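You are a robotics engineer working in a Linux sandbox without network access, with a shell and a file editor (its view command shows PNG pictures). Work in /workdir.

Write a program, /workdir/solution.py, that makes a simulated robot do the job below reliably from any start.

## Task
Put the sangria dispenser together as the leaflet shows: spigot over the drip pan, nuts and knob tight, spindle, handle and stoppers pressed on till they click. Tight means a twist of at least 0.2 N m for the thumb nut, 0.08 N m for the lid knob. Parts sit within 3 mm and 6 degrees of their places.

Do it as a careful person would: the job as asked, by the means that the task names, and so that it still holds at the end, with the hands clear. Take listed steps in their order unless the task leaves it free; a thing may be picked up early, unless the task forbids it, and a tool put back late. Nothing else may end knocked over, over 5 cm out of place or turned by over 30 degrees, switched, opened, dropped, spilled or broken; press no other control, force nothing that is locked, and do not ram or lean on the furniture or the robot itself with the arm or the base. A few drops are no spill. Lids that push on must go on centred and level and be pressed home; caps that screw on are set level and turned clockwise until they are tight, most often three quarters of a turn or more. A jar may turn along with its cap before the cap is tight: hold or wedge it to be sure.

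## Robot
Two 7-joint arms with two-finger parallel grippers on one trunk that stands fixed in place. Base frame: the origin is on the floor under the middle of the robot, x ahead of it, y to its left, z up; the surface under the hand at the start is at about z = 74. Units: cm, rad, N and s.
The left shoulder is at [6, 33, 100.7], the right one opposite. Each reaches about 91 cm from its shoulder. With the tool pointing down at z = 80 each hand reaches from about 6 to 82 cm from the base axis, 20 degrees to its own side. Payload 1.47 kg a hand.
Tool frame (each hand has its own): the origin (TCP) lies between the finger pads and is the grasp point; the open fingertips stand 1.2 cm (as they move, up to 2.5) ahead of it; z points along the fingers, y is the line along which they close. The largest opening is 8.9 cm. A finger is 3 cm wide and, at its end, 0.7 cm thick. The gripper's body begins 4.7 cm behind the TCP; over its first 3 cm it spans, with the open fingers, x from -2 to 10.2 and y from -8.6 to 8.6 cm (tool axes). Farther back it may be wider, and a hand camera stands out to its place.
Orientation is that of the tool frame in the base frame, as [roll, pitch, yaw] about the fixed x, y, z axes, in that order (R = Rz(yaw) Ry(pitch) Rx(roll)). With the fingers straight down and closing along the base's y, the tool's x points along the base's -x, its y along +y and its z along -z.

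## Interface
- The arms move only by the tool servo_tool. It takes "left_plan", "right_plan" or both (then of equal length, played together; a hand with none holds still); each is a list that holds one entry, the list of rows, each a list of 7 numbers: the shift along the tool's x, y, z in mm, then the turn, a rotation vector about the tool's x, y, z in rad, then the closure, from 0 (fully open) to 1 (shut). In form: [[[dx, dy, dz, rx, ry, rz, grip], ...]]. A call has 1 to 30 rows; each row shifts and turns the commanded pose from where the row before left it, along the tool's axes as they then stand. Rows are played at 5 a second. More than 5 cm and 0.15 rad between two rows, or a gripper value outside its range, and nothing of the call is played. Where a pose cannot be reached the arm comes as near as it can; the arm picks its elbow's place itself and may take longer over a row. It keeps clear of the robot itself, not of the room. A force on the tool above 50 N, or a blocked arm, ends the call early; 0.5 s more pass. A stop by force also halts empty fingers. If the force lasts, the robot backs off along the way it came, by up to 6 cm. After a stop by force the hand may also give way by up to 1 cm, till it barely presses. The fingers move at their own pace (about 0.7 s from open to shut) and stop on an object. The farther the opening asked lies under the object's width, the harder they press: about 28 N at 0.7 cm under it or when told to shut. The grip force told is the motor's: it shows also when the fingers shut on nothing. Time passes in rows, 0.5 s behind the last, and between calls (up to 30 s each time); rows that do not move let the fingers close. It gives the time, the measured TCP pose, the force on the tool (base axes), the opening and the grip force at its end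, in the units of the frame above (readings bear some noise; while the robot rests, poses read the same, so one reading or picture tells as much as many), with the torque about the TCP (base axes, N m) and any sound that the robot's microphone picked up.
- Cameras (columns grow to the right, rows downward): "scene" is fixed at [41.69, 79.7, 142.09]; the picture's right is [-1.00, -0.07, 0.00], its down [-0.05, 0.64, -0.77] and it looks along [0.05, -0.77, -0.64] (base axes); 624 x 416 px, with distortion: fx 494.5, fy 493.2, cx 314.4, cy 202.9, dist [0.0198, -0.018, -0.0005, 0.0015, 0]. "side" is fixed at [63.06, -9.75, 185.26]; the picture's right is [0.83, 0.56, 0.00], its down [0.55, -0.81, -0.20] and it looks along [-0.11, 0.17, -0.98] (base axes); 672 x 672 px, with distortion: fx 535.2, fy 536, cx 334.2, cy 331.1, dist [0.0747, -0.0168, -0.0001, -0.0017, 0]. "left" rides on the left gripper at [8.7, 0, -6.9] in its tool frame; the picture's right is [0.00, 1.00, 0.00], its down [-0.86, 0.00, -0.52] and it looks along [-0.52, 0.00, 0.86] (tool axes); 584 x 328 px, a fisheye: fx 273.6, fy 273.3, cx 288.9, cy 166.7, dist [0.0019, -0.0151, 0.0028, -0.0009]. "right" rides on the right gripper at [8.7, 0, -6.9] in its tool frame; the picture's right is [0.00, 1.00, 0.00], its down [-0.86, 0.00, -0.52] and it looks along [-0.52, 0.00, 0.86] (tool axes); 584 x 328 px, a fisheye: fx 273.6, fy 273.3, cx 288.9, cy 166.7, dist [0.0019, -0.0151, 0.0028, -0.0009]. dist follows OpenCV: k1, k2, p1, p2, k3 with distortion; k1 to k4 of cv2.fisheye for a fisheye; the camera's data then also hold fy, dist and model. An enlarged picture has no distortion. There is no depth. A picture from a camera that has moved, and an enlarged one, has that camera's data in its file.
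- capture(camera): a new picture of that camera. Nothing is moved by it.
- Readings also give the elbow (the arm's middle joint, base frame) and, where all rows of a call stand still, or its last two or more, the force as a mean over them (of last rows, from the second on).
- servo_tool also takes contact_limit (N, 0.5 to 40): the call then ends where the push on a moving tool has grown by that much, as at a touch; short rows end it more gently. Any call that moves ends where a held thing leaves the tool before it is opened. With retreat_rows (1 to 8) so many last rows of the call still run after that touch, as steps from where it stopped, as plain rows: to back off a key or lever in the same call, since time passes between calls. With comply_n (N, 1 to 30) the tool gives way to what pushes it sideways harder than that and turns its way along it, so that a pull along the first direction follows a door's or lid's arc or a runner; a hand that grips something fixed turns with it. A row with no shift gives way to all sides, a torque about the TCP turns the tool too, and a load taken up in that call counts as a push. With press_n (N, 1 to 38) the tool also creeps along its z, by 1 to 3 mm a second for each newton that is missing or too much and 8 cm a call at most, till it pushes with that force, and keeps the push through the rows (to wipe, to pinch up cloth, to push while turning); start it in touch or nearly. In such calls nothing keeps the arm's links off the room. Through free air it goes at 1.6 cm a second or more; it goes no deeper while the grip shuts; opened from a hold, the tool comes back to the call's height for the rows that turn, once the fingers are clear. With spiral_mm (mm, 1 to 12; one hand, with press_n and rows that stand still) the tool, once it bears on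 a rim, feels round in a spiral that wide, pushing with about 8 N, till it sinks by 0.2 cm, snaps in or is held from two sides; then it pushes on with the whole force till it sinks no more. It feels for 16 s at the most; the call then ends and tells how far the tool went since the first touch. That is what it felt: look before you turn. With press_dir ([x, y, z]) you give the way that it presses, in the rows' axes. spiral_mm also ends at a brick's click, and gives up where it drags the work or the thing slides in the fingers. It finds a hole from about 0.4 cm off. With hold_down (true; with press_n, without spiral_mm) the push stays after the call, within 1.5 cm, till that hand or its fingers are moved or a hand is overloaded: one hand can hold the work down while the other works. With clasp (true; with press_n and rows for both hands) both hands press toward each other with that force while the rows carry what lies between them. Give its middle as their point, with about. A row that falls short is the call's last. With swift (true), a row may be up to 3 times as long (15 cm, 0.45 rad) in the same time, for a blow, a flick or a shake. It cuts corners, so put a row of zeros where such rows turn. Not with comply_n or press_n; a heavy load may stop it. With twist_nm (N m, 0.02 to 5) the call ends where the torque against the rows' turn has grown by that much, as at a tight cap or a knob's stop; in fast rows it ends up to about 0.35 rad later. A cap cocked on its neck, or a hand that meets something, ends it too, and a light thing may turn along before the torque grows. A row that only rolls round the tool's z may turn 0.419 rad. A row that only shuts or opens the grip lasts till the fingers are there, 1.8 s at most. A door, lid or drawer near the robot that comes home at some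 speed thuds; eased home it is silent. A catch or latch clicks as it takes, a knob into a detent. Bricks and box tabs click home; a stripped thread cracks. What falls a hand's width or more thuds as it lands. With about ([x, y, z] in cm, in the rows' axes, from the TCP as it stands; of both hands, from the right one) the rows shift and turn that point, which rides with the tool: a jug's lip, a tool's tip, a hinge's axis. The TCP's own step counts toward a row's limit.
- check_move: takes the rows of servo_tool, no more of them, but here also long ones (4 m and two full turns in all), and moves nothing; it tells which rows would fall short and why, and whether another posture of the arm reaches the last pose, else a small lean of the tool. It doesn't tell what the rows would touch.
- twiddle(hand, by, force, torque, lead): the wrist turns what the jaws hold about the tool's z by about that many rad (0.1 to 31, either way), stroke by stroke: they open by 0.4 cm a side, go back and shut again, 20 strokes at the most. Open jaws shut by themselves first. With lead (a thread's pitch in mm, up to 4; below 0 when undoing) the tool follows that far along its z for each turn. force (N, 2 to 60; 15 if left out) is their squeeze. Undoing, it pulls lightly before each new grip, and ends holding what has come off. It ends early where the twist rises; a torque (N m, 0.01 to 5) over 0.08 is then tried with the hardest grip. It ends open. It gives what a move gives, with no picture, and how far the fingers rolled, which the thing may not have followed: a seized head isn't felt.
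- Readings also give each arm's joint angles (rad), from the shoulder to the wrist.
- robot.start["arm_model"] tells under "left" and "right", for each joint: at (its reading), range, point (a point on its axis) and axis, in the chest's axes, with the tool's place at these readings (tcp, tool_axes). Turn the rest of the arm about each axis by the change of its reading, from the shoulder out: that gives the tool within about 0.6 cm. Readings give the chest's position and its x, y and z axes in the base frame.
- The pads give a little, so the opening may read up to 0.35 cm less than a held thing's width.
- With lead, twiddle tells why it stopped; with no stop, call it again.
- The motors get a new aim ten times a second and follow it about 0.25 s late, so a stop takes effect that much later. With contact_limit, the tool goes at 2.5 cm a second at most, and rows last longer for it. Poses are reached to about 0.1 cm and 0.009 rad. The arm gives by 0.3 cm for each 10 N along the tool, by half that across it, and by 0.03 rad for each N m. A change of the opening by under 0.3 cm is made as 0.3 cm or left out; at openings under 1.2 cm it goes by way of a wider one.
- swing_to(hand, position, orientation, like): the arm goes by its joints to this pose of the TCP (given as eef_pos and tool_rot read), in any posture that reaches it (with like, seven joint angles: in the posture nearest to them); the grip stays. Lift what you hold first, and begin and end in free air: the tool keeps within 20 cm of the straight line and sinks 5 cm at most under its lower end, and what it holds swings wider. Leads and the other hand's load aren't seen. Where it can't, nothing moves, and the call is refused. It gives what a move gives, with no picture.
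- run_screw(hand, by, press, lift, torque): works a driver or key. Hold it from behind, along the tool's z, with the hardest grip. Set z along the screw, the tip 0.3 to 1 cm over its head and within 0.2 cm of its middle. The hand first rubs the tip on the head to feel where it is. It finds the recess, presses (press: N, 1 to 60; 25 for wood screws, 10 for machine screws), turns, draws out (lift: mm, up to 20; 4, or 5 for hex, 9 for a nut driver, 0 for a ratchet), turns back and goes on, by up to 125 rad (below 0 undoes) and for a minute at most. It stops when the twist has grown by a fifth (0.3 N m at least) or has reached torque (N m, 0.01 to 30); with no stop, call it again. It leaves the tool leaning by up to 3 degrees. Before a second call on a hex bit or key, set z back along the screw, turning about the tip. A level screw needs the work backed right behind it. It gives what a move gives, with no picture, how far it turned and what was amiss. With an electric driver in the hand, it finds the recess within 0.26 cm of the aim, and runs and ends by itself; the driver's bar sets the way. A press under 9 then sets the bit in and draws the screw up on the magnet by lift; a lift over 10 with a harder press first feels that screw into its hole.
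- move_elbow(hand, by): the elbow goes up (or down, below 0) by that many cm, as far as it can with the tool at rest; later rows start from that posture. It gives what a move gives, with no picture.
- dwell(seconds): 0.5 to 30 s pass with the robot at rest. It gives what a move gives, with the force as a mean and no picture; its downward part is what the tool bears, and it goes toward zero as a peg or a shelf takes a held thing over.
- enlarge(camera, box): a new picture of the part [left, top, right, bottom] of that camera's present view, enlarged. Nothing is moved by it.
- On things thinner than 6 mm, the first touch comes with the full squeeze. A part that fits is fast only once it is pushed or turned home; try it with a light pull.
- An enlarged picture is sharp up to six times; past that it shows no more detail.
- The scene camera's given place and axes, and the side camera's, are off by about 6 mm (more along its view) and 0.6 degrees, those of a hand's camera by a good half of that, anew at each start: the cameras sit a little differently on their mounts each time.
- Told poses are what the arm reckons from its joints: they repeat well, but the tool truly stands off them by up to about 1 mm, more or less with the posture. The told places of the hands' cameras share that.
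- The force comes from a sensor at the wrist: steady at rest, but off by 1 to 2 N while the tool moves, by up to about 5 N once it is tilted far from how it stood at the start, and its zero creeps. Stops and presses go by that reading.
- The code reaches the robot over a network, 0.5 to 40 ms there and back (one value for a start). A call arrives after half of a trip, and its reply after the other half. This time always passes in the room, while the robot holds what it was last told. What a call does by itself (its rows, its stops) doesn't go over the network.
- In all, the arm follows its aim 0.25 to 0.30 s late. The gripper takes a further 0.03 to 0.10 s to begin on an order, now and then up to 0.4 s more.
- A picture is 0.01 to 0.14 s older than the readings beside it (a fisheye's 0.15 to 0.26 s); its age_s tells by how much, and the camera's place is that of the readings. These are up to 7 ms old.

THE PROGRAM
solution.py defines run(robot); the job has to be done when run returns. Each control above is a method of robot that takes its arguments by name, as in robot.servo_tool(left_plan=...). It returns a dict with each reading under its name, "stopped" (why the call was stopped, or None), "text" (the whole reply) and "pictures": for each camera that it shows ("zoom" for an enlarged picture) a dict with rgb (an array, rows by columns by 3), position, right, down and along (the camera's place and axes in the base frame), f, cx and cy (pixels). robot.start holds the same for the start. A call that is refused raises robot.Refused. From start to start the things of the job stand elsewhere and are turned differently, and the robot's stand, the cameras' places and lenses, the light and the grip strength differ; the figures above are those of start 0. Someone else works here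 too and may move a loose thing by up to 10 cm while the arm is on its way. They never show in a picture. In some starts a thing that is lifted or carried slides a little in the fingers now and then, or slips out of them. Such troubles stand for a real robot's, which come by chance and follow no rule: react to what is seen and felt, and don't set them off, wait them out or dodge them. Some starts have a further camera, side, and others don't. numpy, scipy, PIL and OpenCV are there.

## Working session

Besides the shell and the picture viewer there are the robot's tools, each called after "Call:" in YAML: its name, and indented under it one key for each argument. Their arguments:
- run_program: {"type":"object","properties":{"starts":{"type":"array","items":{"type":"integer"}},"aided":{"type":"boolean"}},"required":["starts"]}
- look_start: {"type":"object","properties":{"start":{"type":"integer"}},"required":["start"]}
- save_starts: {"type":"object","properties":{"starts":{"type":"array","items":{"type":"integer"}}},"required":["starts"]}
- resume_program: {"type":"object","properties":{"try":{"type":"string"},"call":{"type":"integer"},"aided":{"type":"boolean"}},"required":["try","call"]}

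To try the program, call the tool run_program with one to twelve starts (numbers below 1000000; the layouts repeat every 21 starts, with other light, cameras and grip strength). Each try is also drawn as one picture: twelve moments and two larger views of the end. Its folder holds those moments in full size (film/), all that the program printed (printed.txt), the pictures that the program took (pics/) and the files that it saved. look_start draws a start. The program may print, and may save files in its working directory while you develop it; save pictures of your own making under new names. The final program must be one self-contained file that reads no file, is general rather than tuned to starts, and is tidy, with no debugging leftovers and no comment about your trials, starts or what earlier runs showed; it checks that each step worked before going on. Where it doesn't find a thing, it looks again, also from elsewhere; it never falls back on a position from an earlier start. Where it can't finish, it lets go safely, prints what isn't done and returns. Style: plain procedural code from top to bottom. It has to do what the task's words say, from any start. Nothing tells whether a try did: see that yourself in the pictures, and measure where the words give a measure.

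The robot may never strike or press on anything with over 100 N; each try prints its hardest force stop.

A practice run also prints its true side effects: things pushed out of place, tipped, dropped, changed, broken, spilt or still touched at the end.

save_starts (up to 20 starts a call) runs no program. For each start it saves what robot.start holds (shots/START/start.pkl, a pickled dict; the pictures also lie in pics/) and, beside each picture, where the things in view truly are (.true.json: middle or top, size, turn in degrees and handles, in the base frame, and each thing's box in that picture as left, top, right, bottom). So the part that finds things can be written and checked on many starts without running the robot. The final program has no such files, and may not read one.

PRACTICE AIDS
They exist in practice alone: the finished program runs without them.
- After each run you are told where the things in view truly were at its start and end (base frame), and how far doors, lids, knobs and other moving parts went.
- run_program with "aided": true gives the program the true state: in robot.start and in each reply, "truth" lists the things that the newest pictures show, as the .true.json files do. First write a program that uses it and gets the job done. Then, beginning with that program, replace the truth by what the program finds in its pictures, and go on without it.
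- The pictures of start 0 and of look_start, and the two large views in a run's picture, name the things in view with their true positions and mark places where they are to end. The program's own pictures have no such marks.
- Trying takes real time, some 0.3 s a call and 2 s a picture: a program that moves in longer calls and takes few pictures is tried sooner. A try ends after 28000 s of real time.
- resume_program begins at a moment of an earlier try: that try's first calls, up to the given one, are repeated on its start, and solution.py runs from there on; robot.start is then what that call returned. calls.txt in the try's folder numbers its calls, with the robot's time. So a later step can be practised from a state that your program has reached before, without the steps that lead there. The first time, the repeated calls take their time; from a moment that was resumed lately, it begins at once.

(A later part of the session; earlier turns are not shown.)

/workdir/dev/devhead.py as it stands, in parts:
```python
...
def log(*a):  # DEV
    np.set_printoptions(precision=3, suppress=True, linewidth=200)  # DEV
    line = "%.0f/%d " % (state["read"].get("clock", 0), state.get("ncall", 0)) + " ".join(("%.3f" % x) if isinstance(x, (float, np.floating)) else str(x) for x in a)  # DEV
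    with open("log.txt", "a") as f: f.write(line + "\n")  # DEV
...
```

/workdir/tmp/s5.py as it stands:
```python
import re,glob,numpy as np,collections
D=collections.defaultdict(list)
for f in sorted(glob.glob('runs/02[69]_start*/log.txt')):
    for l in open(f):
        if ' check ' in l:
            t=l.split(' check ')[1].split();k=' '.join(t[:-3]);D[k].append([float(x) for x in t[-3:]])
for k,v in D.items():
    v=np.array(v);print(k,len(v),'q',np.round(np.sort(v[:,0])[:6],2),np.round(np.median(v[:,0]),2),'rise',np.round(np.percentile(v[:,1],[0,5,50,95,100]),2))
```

```bash
cd /workdir && cat src/c_parts.py src/g_survey.py
```

```text
# ---------------------------------------------------------------- the parts' shapes

def disc(low, high, radius, hole=0.0, x=0.0, y=0.0, flare=0.0):
    """An upright cylinder, with a hole along its axis or widening upward by flare."""
    return [x, y, low, high, radius, radius, radius, hole, flare]


def slab(low, high, half_x, half_y, corner=0.0, hole=0.0, x=0.0, y=0.0):
    return [x, y, low, high, half_x, half_y, corner, hole, 0.0]


def lying(length, height, slope=0.0):
    """The rest of a part on its side: its origin at a height, its axis rising by slope."""
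    return frame((-length / 2, 0, height), (0, np.pi / 2 - slope, 0))


def inverted(height):
    return frame((0, 0, height), (0, np.pi, 0))


STANDING = np.eye(4)
CORNERS = [(6.6, 6.6), (6.6, -6.6), (-6.6, 6.6), (-6.6, -6.6)]
STAND_X = -3.75
SPIGOT_X = 10.5
FLAT = dict(base=1.8, shelf=1.4, lid=1.8)  # the heights of the tops on which a dropped part may stay
FAINT = dict(knob=0.8, jar=0.88, nut=0.9, spindle=0.9)  # how well their edges show, against other parts'
TUBE_RESTS = [STANDING, lying(12.2, 2.2), lying(12.2, 2.17, 0.16)]
STOPPER_RESTS = [STANDING, lying(1.88, 1.56, 0.49), lying(1.88, 2.2), inverted(1.88)]

# Each kind has its origin at the middle of its underside. solids are opaque and show their edges,
# marks only show their top edges, and bulk is only kept clear of. fold is its symmetry about z
# (0: round), and rests are the ways it may lie on the table, the usual one first.
KINDS = {
    "table": dict(solids=[], marks=[slab(-0.2, 0, 32.3, 41.4)], colour="pale", fold=2, sway=0.15),
    "leaflet": dict(solids=[slab(-0.3, 0, 14.85, 21, x=14.85)], bulk=[slab(-12, 0, 15.5, 21.3, x=14.3)],
                    marks=[slab(0, 0, 4.3, 4, x=x, y=y) for x in (4.9, 13.5, 22.1) for y in (-16, -8, 0, 8, 16)],
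                    colour=None, fold=1, sway=0.04, rests=[frame((0, 0, 0.75), (0, -1.178, 0))]),
    "base": dict(solids=[slab(0, 1.8, 12.25, 8.5)] + [disc(1.8, 14.2, 0.4, x=STAND_X + x, y=y) for x, y in CORNERS],
                 marks=[slab(0, 1.8, 2.9, 5.12, x=8.05)], colour="grey", fold=1),
    "shelf": dict(solids=[slab(0, 1.4, 8.5, 8.5, hole=5.6)],
                  marks=[disc(0, 1.4, 0.47, x=x, y=y) for x, y in CORNERS], colour="wood", fold=4),
    "lid": dict(solids=[disc(0, 0.8, 5.5), disc(0.8, 1.8, 6.33), disc(1.8, 2.95, 0.4)], colour="wood", fold=0),
    "basket": dict(solids=[disc(0, 12.2, 2.2, 1.9)], colour="red", fold=0, rests=TUBE_RESTS),
    "leg": dict(solids=[disc(0, 9.5, 1.3, 0.52)], colour="wood", fold=0,
                rests=[STANDING, lying(9.5, 1.3), lying(9.5, 1.28, 0.2)]),
    "blue stopper": dict(solids=[disc(0, 0.8, 1.77), disc(0.8, 1.88, 2.2)], colour="blue", fold=0, rests=STOPPER_RESTS),
    "red stopper": dict(solids=[disc(0, 0.8, 1.77), disc(0.8, 1.88, 2.2)], colour="red", fold=0, rests=STOPPER_RESTS),
    "ice tube": dict(solids=[disc(0, 12.2, 2.2, 1.9)], colour="steel", fold=0, rests=TUBE_RESTS),
    "pan": dict(solids=[slab(0.3, 1.6, 2.8, 5.0, 0.6)], marks=[slab(0, 1.6, 2.55, 4.75, 0.35)],
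                bulk=[slab(0, 0.3, 2.6, 4.8, 0.4)], colour="black", fold=2),
    "nut": dict(solids=[disc(0, 0.42, 0.8, 0.41), disc(0.42, 1.34, 1.38, 0.44)], colour="brass", fold=0,
                rests=[STANDING, lying(1.34, 1.38), inverted(1.34)]),
    "knob": dict(solids=[disc(0, 1.85, 1.07), disc(1.85, 2.85, 1.58)], colour="black", fold=0,
                 rests=[STANDING, lying(2.85, 1.03, 0.27), inverted(2.85)]),
    "grate": dict(solids=[slab(0, 1.6, 2.4, 4.6)],
                  marks=[slab(0, 1.6, 2.1, 0.405, y=1.1125 * (i - 3.5)) for i in range(8)], colour="steel", fold=2),
    "handle": dict(solids=[disc(0, 1.03, 0.88), disc(1.03, 3.65, 0.9, flare=0.16)], colour="black", fold=0,
                   rests=[lying(3.65, 0.88, 0.05), STANDING, inverted(3.65)]),
    "jar": dict(solids=[disc(2.4, 4.46, 1.4, 0.86, x=SPIGOT_X), disc(4.46, 4.6, 1.4, 1.0, x=SPIGOT_X, flare=-0.14)],
                marks=[disc(0, 16, 6.2), disc(0, 16, 5.7), disc(0, 0.8, 6.2), slab(0, 3.4, 1.2, 0.8, x=8.0)]
                + [disc(0, 2.05, r, y=y) for r in (2.3, 2.55) for y in (-2.75, 2.75)],
                bulk=[disc(0.8, 16, 6.2, 5.7), disc(0, 2.05, 5.5), slab(2.2, 4.6, 1.5, 1.0, x=7.6),
                      disc(0.8, 2.4, 0.7, x=SPIGOT_X)], colour=None, fold=1),
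    "spindle": dict(solids=[disc(0, 1.8, 0.8), disc(1.8, 2.63, 1.2), disc(2.63, 3.6, 0.24)], colour="steel", fold=0,
                    rests=[lying(3.6, 0.72, 0.25), STANDING]),
}


def outline(shape, radius=None):
    """The corners of a shape's section, counterclockwise; with radius, those of its hole."""
    x, y, _, _, half_x, half_y, corner = shape[:7]
    if radius:
        half_x = half_y = corner = radius
    angle = (np.linspace(0, 1, 13) + np.arange(4)[:, None]) * np.pi / 2
    middles = np.array([[1, 1], [-1, 1], [-1, -1], [1, -1]]) * [half_x - corner, half_y - corner] + [x, y]
    return (middles[:, None] + corner * np.stack([np.cos(angle), np.sin(angle)], -1)).reshape(-1, 2)


def at_height(points, z):
    return np.column_stack([points, np.full(len(points), z)])


def along(corners, spacing):
    """Evenly spaced points on a line through corners, and its direction at each."""
    steps = np.diff(corners, axis=0)
    run = np.r_[0, np.cumsum(np.linalg.norm(steps, axis=1))]
    count = max(2, int(run[-1] / spacing))
    marks = (np.arange(count) + 0.5) / count * run[-1]
    index = np.searchsorted(run, marks) - 1
    return corners[index] + unit(steps[index]) * (marks - run[index])[:, None], unit(steps[index])


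def rims(shape):
    """The lower and the upper outline of a solid."""
    return at_height(outline(shape), shape[2]), at_height(outline(shape, shape[8] and shape[4] + shape[8]), shape[3])


def edges(kind, eye, spacing):
    """Points on the edges that a part may show to an eye, and their directions, in its own frame."""
    loops = [rims(shape)[1] for shape in KINDS[kind].get("marks", [])]
    lines = []
    for shape in KINDS[kind]["solids"]:
        low, high = rims(shape)
        loops += [low, high] + ([at_height(outline(shape, shape[7]), shape[3])] if shape[7] else [])
        bearing = np.angle((low[:, :2] - eye[:2]) @ [1, 1j] / ((shape[:2] - eye[:2]) @ [1, 1j] + 1e-9))
        if np.ptp(bearing) < 2.5:
            lines += [np.array([low[i], high[i]]) for i in (bearing.argmin(), bearing.argmax())]
    pieces = [along(line, spacing) for line in lines + [np.vstack([loop, loop[:1]]) for loop in loops]]
    return np.vstack([p[0] for p in pieces]), np.vstack([p[1] for p in pieces])


def rests_of(kind):
    return KINDS[kind].get("rests", [STANDING])


def length_of(kind):
    return KINDS[kind]["solids"][-1][3]


def new_part(kind, pose):
    return dict(kind=kind, pose=pose, on=None, at=np.eye(4), lost=False, judged=False, awkward=False)


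def solids_of(parts, keys=("solids", "bulk")):
    """The shapes of some parts, each with the pose that it stands in."""
    return [(part["pose"], shape) for part in parts for key in keys for shape in KINDS[part["kind"]].get(key, [])]


def extent(part):
    """The middle of a part and the radius of a ball around it."""
    shapes = solids_of([part]) or solids_of([part], ["marks"])
    points = apply(part["pose"], np.vstack([rim for _, shape in shapes for rim in rims(shape)]))
    middle = (points.min(0) + points.max(0)) / 2
    return middle, np.linalg.norm(points - middle, axis=1).max()


def distance(points, solids, within=5.0):
    """How far each point is from the nearest solid (below 0: inside it), up to within."""
    flat = np.reshape(points, (-1, 3))
    nearest = np.full(len(flat), within)
    bounds = flat.min(0, initial=1e9), flat.max(0, initial=-1e9)
    for pose, (x, y, low, high, half_x, half_y, corner, hole, flare) in solids:
        middle = pose[:3] @ [x, y, (low + high) / 2, 1]
        size = np.abs(pose[:3, :3]) @ [half_x, half_y, (high - low) / 2] + within
        if (middle + size < bounds[0]).any() or (middle - size > bounds[1]).any():
            continue
        local = (flat - middle) @ pose[:3, :3]
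        near = np.flatnonzero((np.abs(local) < np.array([half_x, half_y, (high - low) / 2]) + within).all(1))
        u, v, w = local[near].T
        a, b = np.abs(u) - half_x + corner, np.abs(v) - half_y + corner
        side = np.hypot(np.maximum(a, 0), np.maximum(b, 0)) + np.minimum(np.maximum(a, b), 0) - corner
        if flare:
            side -= flare * np.clip(0.5 + w / (high - low), 0, 1)
        w = np.abs(w) - (high - low) / 2
        if hole:
            side = np.maximum(side, hole - np.hypot(u, v))
        gap = np.hypot(np.maximum(side, 0), np.maximum(w, 0)) + np.minimum(np.maximum(side, w), 0)
        nearest[near] = np.minimum(nearest[near], gap)
    return nearest.reshape(np.shape(points)[:-1])


# ---------------------------------------------------------------- knowing where things are

LOOSE = ["shelf", "lid", "basket", "leg", "leg", "leg", "leg", "blue stopper", "red stopper", "ice tube", "pan",
         "nut", "nut", "nut", "nut", "knob", "grate", "handle", "jar", "spindle"]


def named(kind):
    return [part for part in state["parts"] if part["kind"] == kind]


def table_area(point=None, reach=0.0):
    """The table's top, or its part around a point, as (x0, x1, y0, y1)."""
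    middle = state["table"][0]["pose"][:2, 3]
    low, high = middle - [32.3, 41.4], middle + [27, 41.4]
    if point is not None:
        low, high = np.clip(point[:2] - reach, low, high - 1), np.clip(point[:2] + reach, low + 1, high)
    return np.array([low[0], high[0], low[1], high[1]])


def overview(aside=0):
    """Views of the whole table, from high above it."""
    views = []
    for x, lean in ((46, 0.1), (55, 0.6)):
        for hand, y in zip(HANDS, (22 + aside, -22 + aside)):
            travel(hand, solve(hand, shifted(pointing(0, lean), [x, y, 118]))[0][0], alone=False)
            call("dwell", seconds=0.5)
            views += [snap(hand, [left, 0, left + 250, 250]) for left in (55, 275)]
    return views


def find_fixture(kind, views, area):
    found = search(kind, views, state["parts"], area)
    if not found:
        raise Trouble(f"the {kind} is not to be seen")
    return new_part(kind, found[0][1])


def survey(aside):
    """Finds the table and the base, fits the cameras' mounts on the base, then finds the loose parts."""
    floor = (np.eye(4), slab(0, TABLE, 300, 300))
    state.update(parts=[], table=[], reserved=[], room=[floor, (np.eye(4), slab(TABLE, TABLE + 17, 300, 300))])
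    views = overview(aside)
    state["table"] = [find_fixture("table", views, np.array([40, 85, -25, 25]))]
    table = state["table"][0]["pose"]
    for kind in ("leaflet", "base"):
        state["parts"].append(find_fixture(kind, views, table_area()))
    base = named("base")[0]
    for hand in HANDS:
        views += look_around(base["pose"][:3, 3] + 3 * UP, 12, 4, [hand], [base])
    if not calibrate(base, views):
        raise Trouble("the views of the base do not agree")
    base["pose"] = level(shifted(base["pose"], (TABLE - base["pose"][2, 3]) * UP))
    doubtful = []
    for kind in LOOSE:
        found = search(kind, views, known_parts(), table_area())
        part = new_part(kind, found[0][1] if found else np.eye(4))
        part["lost"] = not found or found[0][0] < 0.2
        log("found", kind, [(np.round(f[1][:2, 3], 1).tolist(), round(float(f[0]), 2), round(f[2], 2)) for f in found[:3]])  # DEV
        state["parts"].append(part)
        if part["lost"] or found[0][0] < 0.45 or abs(part["pose"][2, 2]) < 0.9:
            doubtful.append(part)
    state["room"] = [floor, (table, slab(0, 150, 20, 300, x=53))]
    state["room"] += [(table, slab(0, high, 33, 50, y=side * far)) for side in (-1, 1) for high, far in ((3.5, 97), (10, 103))]
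    for part in doubtful:
        locate(part, views)


def find_parts():
    """Surveys the table, and again from elsewhere if something is not found."""
    for aside in (0, 7):
        try:
            return survey(aside)
        except Trouble as trouble:
            print(f"Looking again: {trouble}.")
            for hand in HANDS:
                state[hand]["mount"] = np.zeros(6)
                park(hand)
    return survey(-7)


def possible_rests(kind, area):
    """The ways in which a part may have come to rest within an area: on the table, or on a flat part."""
    near = [part for part in known_parts() if part["kind"] in FLAT
            and np.linalg.norm(np.clip(part["pose"][:2, 3], area[0::2], area[1::2]) - part["pose"][:2, 3]) < extent(part)[1]]
    heights = {0.0} | {round(part["pose"][2, 3] + FLAT[part["kind"]] - TABLE, 1) for part in near}
    return [shifted(rest, height * UP) for height in sorted(heights) for rest in rests_of(kind)]


def evidence(part, quality, views, others):
    """How strongly some views speak for a pose: by the edges that they show, and against by those they don't."""
    return (quality - 0.4) * sum(len(shown_edges([part], view, others)[0])
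                                 * np.linalg.norm((camera(view) - part["pose"])[:3, 3]) for view in views)


def mouth_up(part, views):
    """Whether the top of a tube is its open end. The other end is a plain disc, with no step inside its rim."""
    votes = 0.0
    for view in views:
        for end in (1, -1):
            rings = apply(part["pose"], [at_height(outline(disc(0, 0, radius)), length_of(part["kind"]) * (end > 0))
                                         for radius in (1.5, 2.03)])
            facing = end * part["pose"][:3, 2] @ unit(camera(view)[:3, 3] - rings[0, 0])
            step = np.median(np.abs(np.diff(sample(view["log"], project(view, rings)).mean(2), axis=0)))
            votes += end * facing * (facing > 0.15) * np.clip(step / 0.2 - 1, -1, 1)
    return votes >= 0


def recognise(part, views, area, rests):
    """Notes the pose of a part if some close views show it within an area. Tells whether they do."""
    kind, others, best = part["kind"], known_parts(*family(part)), 0
    part["lost"] = True
    for merit, pose, quality in search(kind, views, others, area, rests, close=True)[:6] if views else []:
        if pose[2, 2] < 0.9 and extent(part)[1] > 4:
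            free = fit([new_part(kind, pose)], views, others, [0.4, 0.4, 0.6, 0.1, 0.1, 0.05])
            pose, quality = free if free[1] > quality + 0.04 else (pose, quality)
            pose = shifted(pose, max(TABLE - lowest([new_part(kind, pose)]), 0) * UP)
        if len(family(part)) > 1:
            members = [new_part(member["kind"], pose @ inverse(part["pose"]) @ member["pose"]) for member in family(part)]
            whole, better = fit(members, views, others, loose_spread(part, 0.3))
            if better > quality > 0:
                pose, quality, merit = whole, better, merit * better / quality
        weight = evidence(new_part(kind, pose), quality, views, others)
        log("match", kind, pose[:3, 3], pose[:3, 2], round(float(merit), 2), round(quality, 2), round(weight / 25))  # DEV
        if merit > 0.25 and quality > 0.42 and weight > best:
            fold = KINDS[kind]["fold"] or 1
            poses = [pose @ spin(2 * np.pi * i / fold) for i in range(fold)]
            move_part(part, max(poses, key=lambda pose: pose[:3, 0] @ part["pose"][:3, 0]))
            part["lost"], best = False, weight
    if not part["lost"] and kind in ("ice tube", "basket") and len(rests) > 1 and not mouth_up(part, views):
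        move_part(part, part["pose"] @ inverted(length_of(kind)))
    log("confirm", kind, not part["lost"], part["pose"][:3, 3], part["pose"][:3, 2])  # DEV
    return not part["lost"]


def confirm(part, pose, rests=None):
    """Looks closely at a likely place of a part. Tells whether it is there."""
    middle, radius = extent(new_part(part["kind"], pose))
    part["lost"] = True
    state["parts"].append(new_part(part["kind"], pose))
    try:
        views = look_around(middle, radius + 3, 2 if rests else 3, seen=state["parts"][-1:])
    finally:
        state["parts"].pop()
    area = table_area(middle, 4 if abs(pose[2, 2]) > 0.9 else max(4, radius))
    return recognise(part, views, area, rests or possible_rests(part["kind"], area))


def locate(part, views=None):
    """Finds a loose part: in the views at hand or around its last place, then anywhere on the table."""
    kind, last = part["kind"], extent(part)[0]
    part["lost"] = True
    tried = []
    for attempt in range(3):
        area, rests = table_area(), None
        if attempt == 0 and views:
            shown, rests = views, rests_of(kind)[:1]
        elif attempt == 0:
            shown, area = look_around(np.r_[last[:2], TABLE + 2], 16, 3), table_area(last, 16)
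        elif attempt == 1:
            shown = overview()
        else:
            shown = [view for x in np.linspace(*area[:2], 5)[1::2] for y in np.linspace(*area[2:], 7)[1::2]
                     for view in look_around(np.array([x, y, TABLE]), 20, 1)]
        found = search(kind, shown, known_parts(*family(part)), area, rests or possible_rests(kind, area)) if shown else []
        log("search", kind, attempt, [(np.round(f[1][:3, 3], 1).tolist(), round(f[1][2, 2], 1), round(float(f[0]), 2), round(f[2], 2)) for f in found[:4]])  # DEV
        count = len(tried) + 3
        for _, pose, _ in found:
            middle = extent(new_part(kind, pose))[0]
            if len(tried) < count and all(np.linalg.norm(middle - place) > 3 for place in tried):
                if confirm(part, pose, rests):
                    return
                tried.append(middle)
    raise Trouble(f"the {kind} is not to be found")
```

```bash
cd /workdir && cat src/d_vision.py | sed -n 1,175p
```

```text
# ---------------------------------------------------------------- fitting parts to pictures

def make_view(hand, picture):
    axes = Rotation.from_matrix(np.array([picture[k] for k in ("right", "down", "along")]).T).as_matrix()
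    told = frame(picture["position"])
    told[:3, :3] = axes
    rgb = cv2.GaussianBlur(np.asarray(picture["rgb"], np.float32), (0, 0), 0.8)
    return dict(hand=hand, told=told, rgb=rgb, log=np.log(rgb + 25), f=picture["f"],
                centre=np.array([picture["cx"], picture["cy"]]), blinds=[])


def camera(view):
    mount = state[view["hand"]]["mount"]
    return view["told"] @ frame(mount[:3], mount[3:])


def project(view, points):
    local = apply(inverse(camera(view)), points)
    return local[..., :2] / np.maximum(local[..., 2:], 1e-3) * view["f"] + view["centre"]


def sample(image, pixels):
    pixels = np.asarray(pixels, np.float32)
    return cv2.remap(image, pixels[..., 0], pixels[..., 1], cv2.INTER_LINEAR, borderMode=cv2.BORDER_REPLICATE)


def in_picture(view, pixels, border=4):
    return ((pixels > border) & (pixels < np.array(view["rgb"].shape[1::-1]) - 1 - border)).all(-1)


def in_sight(points, eye, solids):
    """Which points no solid hides from the eye."""
    far = np.linalg.norm(eye - points, axis=1)[:, None]
    steps = np.clip(np.hstack([0 * far + np.linspace(0.35, 5, 32) ** 2, far - np.arange(8, 15, 0.6)]), 0.12, far - 1)
    rays = points[:, None] + unit(eye - points)[:, None] * steps[..., None]
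    return distance(rays, solids, 0.1).min(1) > -0.015


def shown_edges(parts, view, others):
    """The edge points of some parts that a view can show, and their directions."""
    eye = camera(view)[:3, 3]
    points, ways = [], []
    for part in parts:
        spacing = 5 * np.linalg.norm(eye - part["pose"][:3, 3]) / view["f"]
        own = edges(part["kind"], apply(inverse(part["pose"]), eye), spacing)
        points.append(apply(part["pose"], own[0]))
        ways.append(own[1] @ part["pose"][:3, :3].T)
    points, ways = np.vstack(points), np.vstack(ways)
    seen = in_picture(view, project(view, points))
    seen[seen] = in_sight(points[seen], eye, solids_of(parts + others, ["solids"]) + view["blinds"])
    return points[seen], ways[seen]


def edge_normals(view, points, ways):
    """Where edge points lie in a view, and the directions across their edges."""
    pixels = project(view, points)
    return pixels, unit(project(view, points + 0.01 * ways) - pixels)[:, ::-1] * [-1, 1]


def edge_profiles(view, pixels, normals, reach):
    """Searches across each edge point: the strength of the edges met, by half pixels, and their exact places."""
    steps = np.arange(-2 * reach - 3, 2 * reach + 4) / 2
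    line = pixels[:, None] + steps[:, None] * normals[:, None]
    shade = sum(sample(view["log"], line + k * normals[:, None, ::-1] * [-1, 1]) for k in (-2, 0, 2)) / 3
    slope = np.linalg.norm(shade[:, 4:] - shade[:, :-4], axis=2) / 2
    before, here, after = slope[:, :-2], slope[:, 1:-1], slope[:, 2:]
    strength = ((here >= before) & (here > after)) * here ** 2 / (here ** 2 + 0.02 ** 2)
    place = steps[3:-3] + 0.25 * np.clip((before - after) / np.minimum(before - 2 * here + after, -1e-6), -1, 1)
    return strength * in_picture(view, line[:, 3:-3], 2), place


def edge_slopes(view, points, normals, pivot):
    """How many pixels edge points move across their edges with a shift and a turn in the pivot's axes."""
    eye = camera(view)
    local = apply(inverse(eye), points)
    pull = np.column_stack([normals, -(normals * local[:, :2]).sum(1) / local[:, 2]]) * view["f"] / local[:, 2:]
    pull = pull @ eye[:3, :3].T @ pivot[:3, :3]
    return np.hstack([pull, np.cross(apply(inverse(pivot), points), pull)])


def fit(parts, views, others, spread, pivot=None):
    """Moves some parts as one till their edges meet those in the views.

    Gives the first one's pose and the share of the edges that do. spread tells how far the parts may be off,
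    as a shift and a turn in the pivot's axes.
    """
    pose = parts[0]["pose"]
    pivot = frame(extent(parts[0])[0]) if pivot is None else pivot
    spread = np.asarray(spread) + 1e-6
    total = np.zeros(6)
    random = np.random.default_rng(0)
    for number, scatter in enumerate((1.5, 0.7, 0.3, 0.1, 0, 0, 0)):
        if number % 2 == 0:
            anew = [new_part(part["kind"], pose @ inverse(parts[0]["pose"]) @ part["pose"]) for part in parts]
            visible = [(view, *shown_edges(anew, view, others)) for view in views]
            if sum(len(entry[1]) for entry in visible) >= 15:
                moved, shown = anew, [entry for entry in visible if len(entry[1])]
            elif number == 0:
                return pose, 0.0
        since = pose @ inverse(moved[0]["pose"])
        placed = [(view, apply(since, points), ways @ since[:3, :3].T) for view, points, ways in shown]
        placed = [(view, points, *edge_normals(view, points, ways)) for view, points, ways in placed]
        slopes = np.vstack([edge_slopes(view, points, normals, pivot) for view, points, _, normals in placed])
        trials = random.uniform(-scatter, scatter, (1200 if scatter else 1, 6)) * spread
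        trials[0] = 0
        moves = trials @ slopes.T
        reach = int(np.clip(np.percentile(np.abs(moves[:50]), 99), 3, 70))
        profiles = [edge_profiles(view, pixels, normals, reach) for view, _, pixels, normals in placed]
        strength, place = (np.vstack([profile[i] for profile in profiles]) for i in (0, 1))
        rows = np.arange(len(strength))
        if scatter:
            blur = max(2.0, reach / 5)
            merit = ndimage.gaussian_filter1d(ndimage.maximum_filter1d(strength, int(blur) * 2 + 1), blur / 2)
            merit = merit[rows, np.clip(np.rint(2 * (moves + reach)).astype(int), 0, 4 * reach)].mean(1)
            step = trials[np.argmax(merit - 0.005 * (((total + trials) / spread) ** 2).sum(1))]
        else:
            best = np.argmax(strength * np.exp(-0.5 * (place / 2.5) ** 2), axis=1)
            weight, miss, step = strength[rows, best], place[rows, best], np.zeros(6)
            for _ in range(6):
                trust = weight / (1 + ((miss - slopes @ step) / 1.5) ** 2) ** 2
                step = np.linalg.solve(slopes.T @ (slopes * trust[:, None]) + np.diag(4 / spread ** 2),
                                       slopes.T @ (trust * miss) - 4 * total / spread ** 2)
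        total += step
        pose = pivot @ frame(step[:3], step[3:]) @ inverse(pivot) @ pose
        pivot = pivot @ frame(step[:3])
    return pose, float(np.mean(weight * np.exp(-0.5 * ((miss - slopes @ step) / 1.2) ** 2))) / FAINT.get(parts[0]["kind"], 1)


def calibrate(base, views):
    """Fits the mounts of the hands' cameras so that their views of the base agree. Tells whether they then do."""
    prior = np.diag(np.array([1, 1, 0.1, 0.001, 0.001, 1] + 2 * [0.4, 0.4, 0.5, 0.007, 0.007, 0.007]) ** -2.0)
    for reach in (0.8, 0.4, 0.2):
        pivot, blocks, hands = frame(base["pose"][:3, 3]), [], []
        for view in views:
            pose, quality = fit([base], [view], [], [reach, reach, reach, 0.005, 0.005, 0.03 * reach])
            points, ways = shown_edges([base], view, [])
            if quality > 0.5 and len(points) > 150:
                pixels, normals = edge_normals(view, points, ways)
                fitted = project(view, apply(pose @ inverse(base["pose"]), points))
                mounts = [-edge_slopes(view, points, normals, camera(view)) * (hand == view["hand"]) for hand in HANDS]
                block = np.column_stack([edge_slopes(view, points, normals, pivot), *mounts, ((fitted - pixels) * normals).sum(1)])
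                blocks.append(block * np.linalg.norm((view["told"] - pivot)[:3, 3]) / view["f"] / len(points) ** 0.5)
                hands.append(view["hand"])
        if min(map(hands.count, HANDS)) < 2:
            return False
        total = np.r_[0, 0, base["pose"][2, 3] - TABLE, rotvec(base["pose"] @ inverse(level(base["pose"]))),
                      state["left"]["mount"], state["right"]["mount"]]
        misses = np.zeros(len(blocks))
        for _ in range(4):
            rows = np.vstack([block / np.hypot(0.02, miss / 3) for block, miss in zip(blocks, misses)])
            step = np.linalg.solve(rows[:, :-1].T @ rows[:, :-1] + prior, rows[:, :-1].T @ rows[:, -1] - prior @ total)
            misses = np.array([np.linalg.norm(block @ np.r_[step, -1]) for block in blocks])
        base["pose"] = pivot @ frame(step[:3], step[3:6]) @ inverse(pivot) @ base["pose"]
        state["left"]["mount"], state["right"]["mount"] = (total + step)[6:].reshape(2, 6)
    log("calib", base["pose"][:3, 3], state["left"]["mount"], state["right"]["mount"], misses)  # DEV
    return np.percentile(misses, 70) < 0.15


# ---------------------------------------------------------------- finding parts on the table# ---------------------------------------------------------------- finding parts on the table

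def silhouette(view, solids):
    """Which pixels of a view some solids cover."""
    mask = np.zeros(view["rgb"].shape[:2], np.uint8)
    for pose, shape in solids:
        points = apply(pose, np.vstack(rims(shape)))
        points = np.linspace(points, np.roll(points, 1, 0), 8).reshape(-1, 3)
        points = points[apply(inverse(camera(view)), points)[:, 2] > 2]
        if len(points) > 2:
            corners = np.clip(project(view, points), -30000, 30000).astype(np.int32)
            cv2.fillConvexPoly(mask, cv2.convexHull(corners), 1)
    return mask
```

```bash
cd /workdir && sed -n 250,266p runs/030_start86/trace.txt | cut -c1-200; ls runs/030_start86; python tmp/s5.py; cat dev/off.py
```

```text
250 383.7 dwell 
251 383.7 enlar r 0 {'box': [160, 28, 460, 328]} e[57.65, 2.4, 93.29] t[-3.14, 0.0, -0.009] w[-0.2, -0.5, -1.6] t[0.18, -0.03, 0.02] w3.08 | 
252 383.7 enlar r 0 {'box': [284, 28, 584, 328]} e[57.65, 2.4, 93.29] t[-3.14, 0.0, -0.009] w[-0.2, -0.5, -1.6] t[0.18, -0.03, 0.02] w3.08 | 
253 383.7 enlar r 0 {'box': [244, 13, 544, 313]} e[57.65, 2.4, 93.29] t[-3.14, 0.0, -0.009] w[-0.2, -0.5, -1.6] t[0.18, -0.03, 0.02] w3.08 | 
254 385.1 servo r 1  e[57.53, 2.55, 93.94] t[3.087, -0.002, 0.012] w[0.0, -0.3, -1.3] t[0.16, 0.0, 0.02] w3.08 | 
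255 386.4 servo r 5 {'contact_limit': 6} e[57.51, 2.61, 92.57] t[3.079, -0.003, 0.003] w[0.2, -0.8, 0.1] t[0.11, 0.03, 0.03] w0.0 | stopped in row 5 (right hand): the held thing left the tool; the com
256 387.9 dwell 
257 389.5 swing r 0  e[48.65, -0.75, 120.7] t[-3.14, -0.447, -0.396] w[0.0, -0.7, -0.2] t[0.07, -0.02, 0.05] w0.0 | 
258 390.6 dwell 
259 390.6 enlar r 0 {'box': [196, 18, 382, 204]} e[48.68, -0.76, 120.67] t[3.141, -0.447, -0.394] w[0.0, -0.5, 0.0] t[0.05, -0.02, 0.03] w0.0 | 
260 394.7 swing r 0  e[47.96, -27.7, 111.87] t[3.136, -0.953, 1.181] w[0.3, -0.6, 0.0] t[-0.03, 0.03, 0.03] w0.0 | 
261 395.7 dwell 
262 395.7 enlar r 0 {'box': [196, 19, 382, 205]} e[47.96, -27.68, 111.86] t[3.138, -0.951, 1.182] w[0.6, -0.6, 0.1] t[-0.05, 0.06, 0.05] w0.0 | 
263 398.3 servo r 1  e[47.96, -27.68, 111.86] t[3.138, -0.951, 1.182] w[0.5, -0.6, 0.1] t[-0.05, 0.06, 0.05] w4.72 | 
264 401.9 swing r 0  e[44.04, -35.05, 84.8] t[-3.14, 0.0, -0.785] w[0.3, -0.2, 0.1] t[0.02, 0.04, 0.02] w4.76 | 
265 402.9 dwell 
266 402.9 enlar r 0 {'box': [240, 98, 340, 198]} e[44.07, -35.06, 84.8] t[-3.14, -0.002, -0.785] w[0.1, -0.7, 0.3] t[0.08, 0.01, 0.03] w4.76 | 
calls.txt
end.pkl
film
film.png
log.txt
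pics
printed.txt
s0.pkl
s1.pkl
s2.pkl
s3.pkl
s4.pkl
s5.pkl
s6.pkl
solution.py
t255.pkl
t293.pkl
t348.pkl
t404.pkl
t462.pkl
t522.pkl
t579.pkl
t634.pkl
t695.pkl
t732.pkl
trace.txt
leg 95 q [0.29 0.36 0.4  0.42 0.44 0.45] 0.76 rise [-0.87 -0.36 -0.19  0.09  0.32]
shelf 23 q [0.42 0.49 0.71 0.73 0.73 0.75] 0.87 rise [-0.06 -0.03  0.02  0.14  0.17]
grate 46 q [0.73 0.75 0.77 0.77 0.78 0.8 ] 0.92 rise [-0.18 -0.12 -0.04  0.08  0.13]
pan 23 q [0.71 0.71 0.72 0.74 0.74 0.76] 0.83 rise [-0.22 -0.18 -0.02  0.04  0.11]
jar 24 q [0.53 0.54 0.56 0.56 0.57 0.57] 0.66 rise [-0.2  -0.13 -0.04  0.22  0.28]
spindle 23 q [0.32 0.38 0.62 0.64 0.65 0.66] 0.75 rise [-0.65 -0.23  0.12  0.19  0.2 ]
handle 24 q [0.43 0.45 0.45 0.46 0.47 0.49] 0.6 rise [-1.37 -1.03  0.26  0.42  0.44]
ice tube 21 q [0.47 0.56 0.56 0.64 0.68 0.68] 0.8 rise [-0.25 -0.23 -0.13  0.04  0.05]
basket 21 q [0.39 0.44 0.47 0.68 0.71 0.73] 0.79 rise [-0.49 -0.22 -0.12  0.07  0.16]
blue stopper 21 q [0.56 0.61 0.63 0.65 0.68 0.72] 0.79 rise [-0.12 -0.01  0.13  0.26  0.27]
red stopper 21 q [0.57 0.59 0.64 0.65 0.66 0.69] 0.77 rise [-0.28 -0.06  0.05  0.12  0.13]
lid 21 q [0.48 0.54 0.55 0.63 0.63 0.64] 0.74 rise [-0.52 -0.15 -0.04  0.03  0.1 ]
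knob 1 q [0.8] 0.8 rise [-0.04 -0.04 -0.04 -0.04 -0.04]
import pickle,time,glob,json,os,sys
import numpy as np
np.set_printoptions(precision=3,suppress=True,linewidth=200)
for f in sorted(glob.glob('/workdir/src/[a-y]_*.py')): exec(compile(open(f).read(),f,'exec'),globals())
def truth(n):
    out={}
    for f in glob.glob(f'/workdir/shots/{n%21}/pics/*.true.json'):
        for t in json.load(open(f))['things']: out[(t['name'],*t['centre'])]=t
    return list(out.values())
def loadv(f,hand=None,w=8.87):
    j=json.load(open(f[:-3]+'json'));j['rgb']=cv2.imread(f)[...,::-1].copy()
    v=make_view(hand or ('left' if j['position'][1]>0 else 'right'),j);v['name']=f;v['blinds']=finger_solids(v['told']@inverse(CAMERA),w);v['raw']=j['rgb'];v['known']=np.zeros(j['rgb'].shape[:2],'f4');return v
def init(n): read_arms(pickle.load(open(f'/workdir/shots/{n%21}/start.pkl','rb')))
def overlay(v,parts,scale=1,box=None,others=None,gamma=0.75):
    im=(255*(v['raw'][...,::-1]/255.)**gamma).astype(np.uint8);o=np.zeros(2)
    if box is not None: im=im[box[1]:box[3],box[0]:box[2]];o=np.array(box[:2])
    im=cv2.resize(im,None,fx=scale,fy=scale,interpolation=cv2.INTER_CUBIC if scale>1 else cv2.INTER_AREA)
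    for p in parts:
        X,_=shown_edges([p],v,[q for q in (parts if others is None else others) if q is not p])
        if len(X):
            for u in (project(v,X)-o+0.5)*scale-0.5: cv2.circle(im,tuple(np.round(u).astype(int).tolist()),1 if scale>=1 else 0,(0,255,0),-1)
    return im
def sheet(ims,cols,out='/workdir/tmp/a.png'):
    ims=list(ims);h=max(i.shape[0] for i in ims);w=max(i.shape[1] for i in ims)
    ims=[np.pad(i,((0,h-i.shape[0]),(0,w-i.shape[1]),(0,0))) for i in ims]
    while len(ims)%cols:ims.append(ims[0]*0)
    cv2.imwrite(out,np.vstack([np.hstack(ims[i:i+cols]) for i in range(0,len(ims),cols)]))
def yawof(T): return np.arctan2(T[1,0],T[0,0])
def ortho(views,z=0,area=(10,110,-62,62),pitch=0.2):
    g=np.dstack(np.meshgrid(np.arange(area[1],area[0],-pitch),np.arange(area[3],area[2],-pitch),indexing='ij'));t=0;c=0
    for v in views:
        px=project(v,np.dstack([g,np.full(g.shape[:2],74.+z)]));w=in_picture(v,px)[...,None];t=t+sample(v['rgb'],px)*w;c=c+w
    return (t/np.maximum(c,1))[...,::-1].astype(np.uint8).copy()
```

```bash
cd /workdir && python - <<'E'
import glob
for f in sorted(glob.glob('runs/02[3569]_start*/log.txt')+glob.glob('runs/030_start*/log.txt')):
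    L=open(f).read().split('\n');last=''
    for i,l in enumerate(L):
        if 'TROUBLE' in l: last=l
        if ' JOB ' in l: last=''
        if ' check ' in l:
            t=l.split(' check ')[1].split();q=float(t[-3])
            if q<0.46 or last:
                nxt=next((m for m in L[i+1:] if any(k in m for k in (' check ','TROUBLE','STEP',' JOB ',' confirm ',' press '))),'')
                print(f[5:-8].replace('_start','/'),l[:60],'| after:',last.split('TROUBLE')[-1][:35],'| next:',nxt.split(' ',1)[-1][:40])
E
```

```text
023/31 1033/628 check grate 0.560 -0.220 0.057 | after:  the grate slipped out of the finge | next: STEP 11 pan cpu 133 14:01:21
023/31 1356/862 check handle 0.380 0.381 0.000 | after:  | next: press handle [0.05  0.084 0.454] [ 0.7 -
023/32 305/164 check leg 0.400 0.204 0.000 | after:  | next: STEP 4 leg cpu 106 13:36:08
023/32 809/451 check nut 0.490 -0.447 0.000 | after:  the fingers missed the nut | next: JOB nut -> base right cost 0.792 tilt 0.
023/32 1020/559 check nut 0.480 -0.453 0.000 | after:  the fingers missed the nut | next: JOB nut -> base right cost 0.811 tilt 0.
023/32 1192/650 check nut 0.480 -0.343 0.000 | after:  the fingers missed the nut | next: JOB nut -> base right cost 1.123 tilt 0.
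023/34 303/166 check leg 0.320 -0.118 0.000 | after:  | next: STEP 3 leg cpu 100 13:36:34
023/35 1136/677 check nut 0.470 -0.406 0.000 | after:  the fingers missed the nut | next: JOB nut -> base right cost 1.115 tilt 0.
023/36 249/134 check leg 0.510 0.012 0.000 | after:  the leg is not seen in its place | next: STEP 2 leg cpu 94 13:34:20
023/36 297/159 check leg 0.390 -0.085 0.000 | after:  | next: STEP 3 leg cpu 99 13:36:03
023/36 338/183 check leg 0.370 0.024 0.000 | after:  | next: STEP 4 leg cpu 103 13:37:23
023/36 376/208 check leg 0.410 0.475 0.000 | after:  | next: STEP 5 shelf cpu 107 13:38:32
023/36 446/243 check shelf 0.390 -0.698 0.003 | after:  | next: check shelf 0.450 -0.542 0.001
023/36 452/249 check shelf 0.450 -0.542 0.001 | after:  | next: STEP 6 nut cpu 109 13:41:22
023/36 508/287 check nut 0.130 0.000 0.000 | after:  the nut is not where it was | next: confirm nut [ 66.699 -14.087] 2 [([66.6,
023/36 582/336 check nut 0.150 0.000 0.000 | after:  the nut is not where it was | next: confirm nut [ 61.079 -27.16 ] 2 [([61.3,
023/36 656/382 check nut 0.120 0.000 0.000 | after:  the nut is not where it was | next: confirm nut [ 54.322 -34.513] 2 []
023/36 765/460 check nut 0.110 0.000 0.000 | after:  the nut is not where it was | next: confirm nut [ 61.699 -20.495] 2 [([61.7,
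023/37 1085/681 check pan 0.590 0.766 0.002 | after:  the pan is not seen in its place | next: JOB pan -> base left cost 2.345 tilt 0.0
023/40 294/164 check leg 0.410 -0.056 0.000 | after:  | next: STEP 4 leg cpu 102 13:36:34
025/41 314/179 check leg 0.440 0.043 0.000 | after:  | next: STEP 5 shelf cpu 77 16:43:08
025/42 202/106 check leg 0.380 -0.180 0.000 | after:  | next: STEP 2 leg cpu 71 16:38:55
025/43 295/171 check leg 0.370 -0.115 0.000 | after:  | next: STEP 2 leg cpu 83 16:40:33
025/43 1266/797 check leg 0.790 0.066 0.000 | after:  the base is not where it was | next: check leg 0.520 0.039 0.000
025/43 1282/806 check leg 0.520 0.039 0.000 | after:  the base is not where it was | next: check leg 0.650 0.104 0.000
025/43 1289/812 check leg 0.650 0.104 0.000 | after:  the base is not where it was | next: check leg 0.660 0.151 0.000
025/43 1300/819 check leg 0.660 0.151 0.000 | after:  the base is not where it was | next: check shelf 0.870 -0.047 0.011
025/43 1312/826 check shelf 0.870 -0.047 0.011 | after:  the base is not where it was | next: confirm nut True [ 70.948 -18.801  74.  
025/43 1999/1273 check grate 0.960 -0.006 0.008 | after:  the fingers missed the pan | next: JOB pan -> base right cost 1.851 tilt 0.
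025/44 583/371 check leg 0.530 0.079 0.000 | after:  the base is not where it was | next: check leg 0.650 0.144 0.000
025/44 594/378 check leg 0.650 0.144 0.000 | after:  the base is not where it was | next: check leg 0.520 0.093 0.000
025/44 604/385 check leg 0.520 0.093 0.000 | after:  the base is not where it was | next: check leg 0.600 0.171 0.000
025/44 614/392 check leg 0.600 0.171 0.000 | after:  the base is not where it was | next: check shelf 0.700 0.047 0.001
025/44 624/399 check shelf 0.700 0.047 0.001 | after:  the base is not where it was | next: JOB nut -> base right cost 0.985 tilt 0.
025/45 225/112 check leg 0.310 0.193 0.000 | after:  | next: STEP 3 leg cpu 81 16:39:50
025/45 1038/654 check grate 0.840 -0.037 0.005 | after:  the fingers missed the pan | next: JOB pan -> base left cost 1.705 tilt 0.0
025/46 294/166 check leg 0.440 0.164 0.000 | after:  | next: STEP 4 leg cpu 86 16:40:56
025/46 330/189 check leg 0.420 -0.167 0.000 | after:  | next: STEP 5 shelf cpu 88 16:41:56
025/46 1730/1130 check lid 0.430 -0.517 0.000 | after:  | next: 
025/47 347/202 check leg 0.320 -0.023 0.000 | after:  | next: STEP 3 leg cpu 95 16:41:33
025/48 230/125 check leg 0.350 -0.067 0.000 | after:  | next: STEP 3 leg cpu 80 16:39:09
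025/48 1173/760 check handle 0.450 0.471 0.000 | after:  | next: press handle [0.035 0.069 0.424] [ 0.4 -
025/49 287/166 check leg 0.360 -0.235 0.000 | after:  | next: STEP 2 leg cpu 81 16:41:15
025/49 400/243 check leg 0.450 -0.123 0.000 | after:  | next: STEP 5 shelf cpu 88 16:44:38
025/49 1667/1095 check lid 0.450 0.126 0.000 | after:  | next: 
025/50 247/147 check leg 0.390 -0.101 0.000 | after:  | next: STEP 4 leg cpu 75 16:40:48
026/52 252/136 check leg 0.360 0.310 0.000 | after:  | next: STEP 4 leg cpu 79 18:33:27
026/53 209/110 check leg 0.420 -0.176 0.000 | after:  | next: STEP 2 leg cpu 79 18:33:11
026/53 1155/717 check spindle 0.380 -0.647 0.000 | after:  | next: check spindle 0.320 -0.232 0.000
026/53 1161/723 check spindle 0.320 -0.232 0.000 | after:  | next: press spindle [-0.013  0.027  0.034] [ 0
026/55 251/138 check leg 0.450 0.093 0.000 | after:  | next: STEP 2 leg cpu 83 18:34:08
026/56 1296/821 check basket 0.390 -0.491 0.000 | after:  | next: STEP 17 blue stopper cpu 124 19:08:59
026/57 446/270 check shelf 0.420 0.027 0.001 | after:  | next: STEP 6 nut cpu 103 18:39:54
026/58 361/206 check leg 0.440 0.229 0.000 | after:  | next: STEP 4 leg cpu 93 18:36:43
026/59 313/155 check leg 0.400 -0.092 0.000 | after:  | next: STEP 3 leg cpu 97 18:35:38
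026/59 1563/954 check basket 0.440 0.066 0.000 | after:  | next: STEP 17 blue stopper cpu 157 19:15:38
026/66 281/150 check leg 0.290 0.000 0.000 | after:  | next: check leg 0.460 -0.867 0.000
026/66 299/164 check leg 0.580 -0.667 0.000 | after:  the leg is not seen in its place | next: confirm leg True [51.343 -1.012 75.8  ] 
029/67 1608/941 check handle 0.430 -0.326 0.000 | after:  | next: press handle [ 0.03  -0.105 -1.956] [ 0.
029/67 1666/972 check handle 0.450 -1.159 0.000 | after:  | next: TROUBLE the handle does not click
029/67 1672/978 check handle 0.450 -1.368 0.000 | after:  the handle does not click | next: confirm handle True [ 34.685 -12.602  74
029/75 1468/952 check knob 0.800 -0.043 0.000 | after:  the lid is not where it was | next: JOB knob -> lid left cost 0.559 tilt 0.0
030/85 348/207 check leg 0.240 0.000 0.000 | after:  the leg slipped out of the fingers | next: confirm leg True [51.528 -0.12  75.8  ] 
030/86 396/262 check shelf 0.310 -0.101 0.003 | after:  the shelf slipped out of the finge | next: STEP 6 nut cpu 69 22:27:22
```

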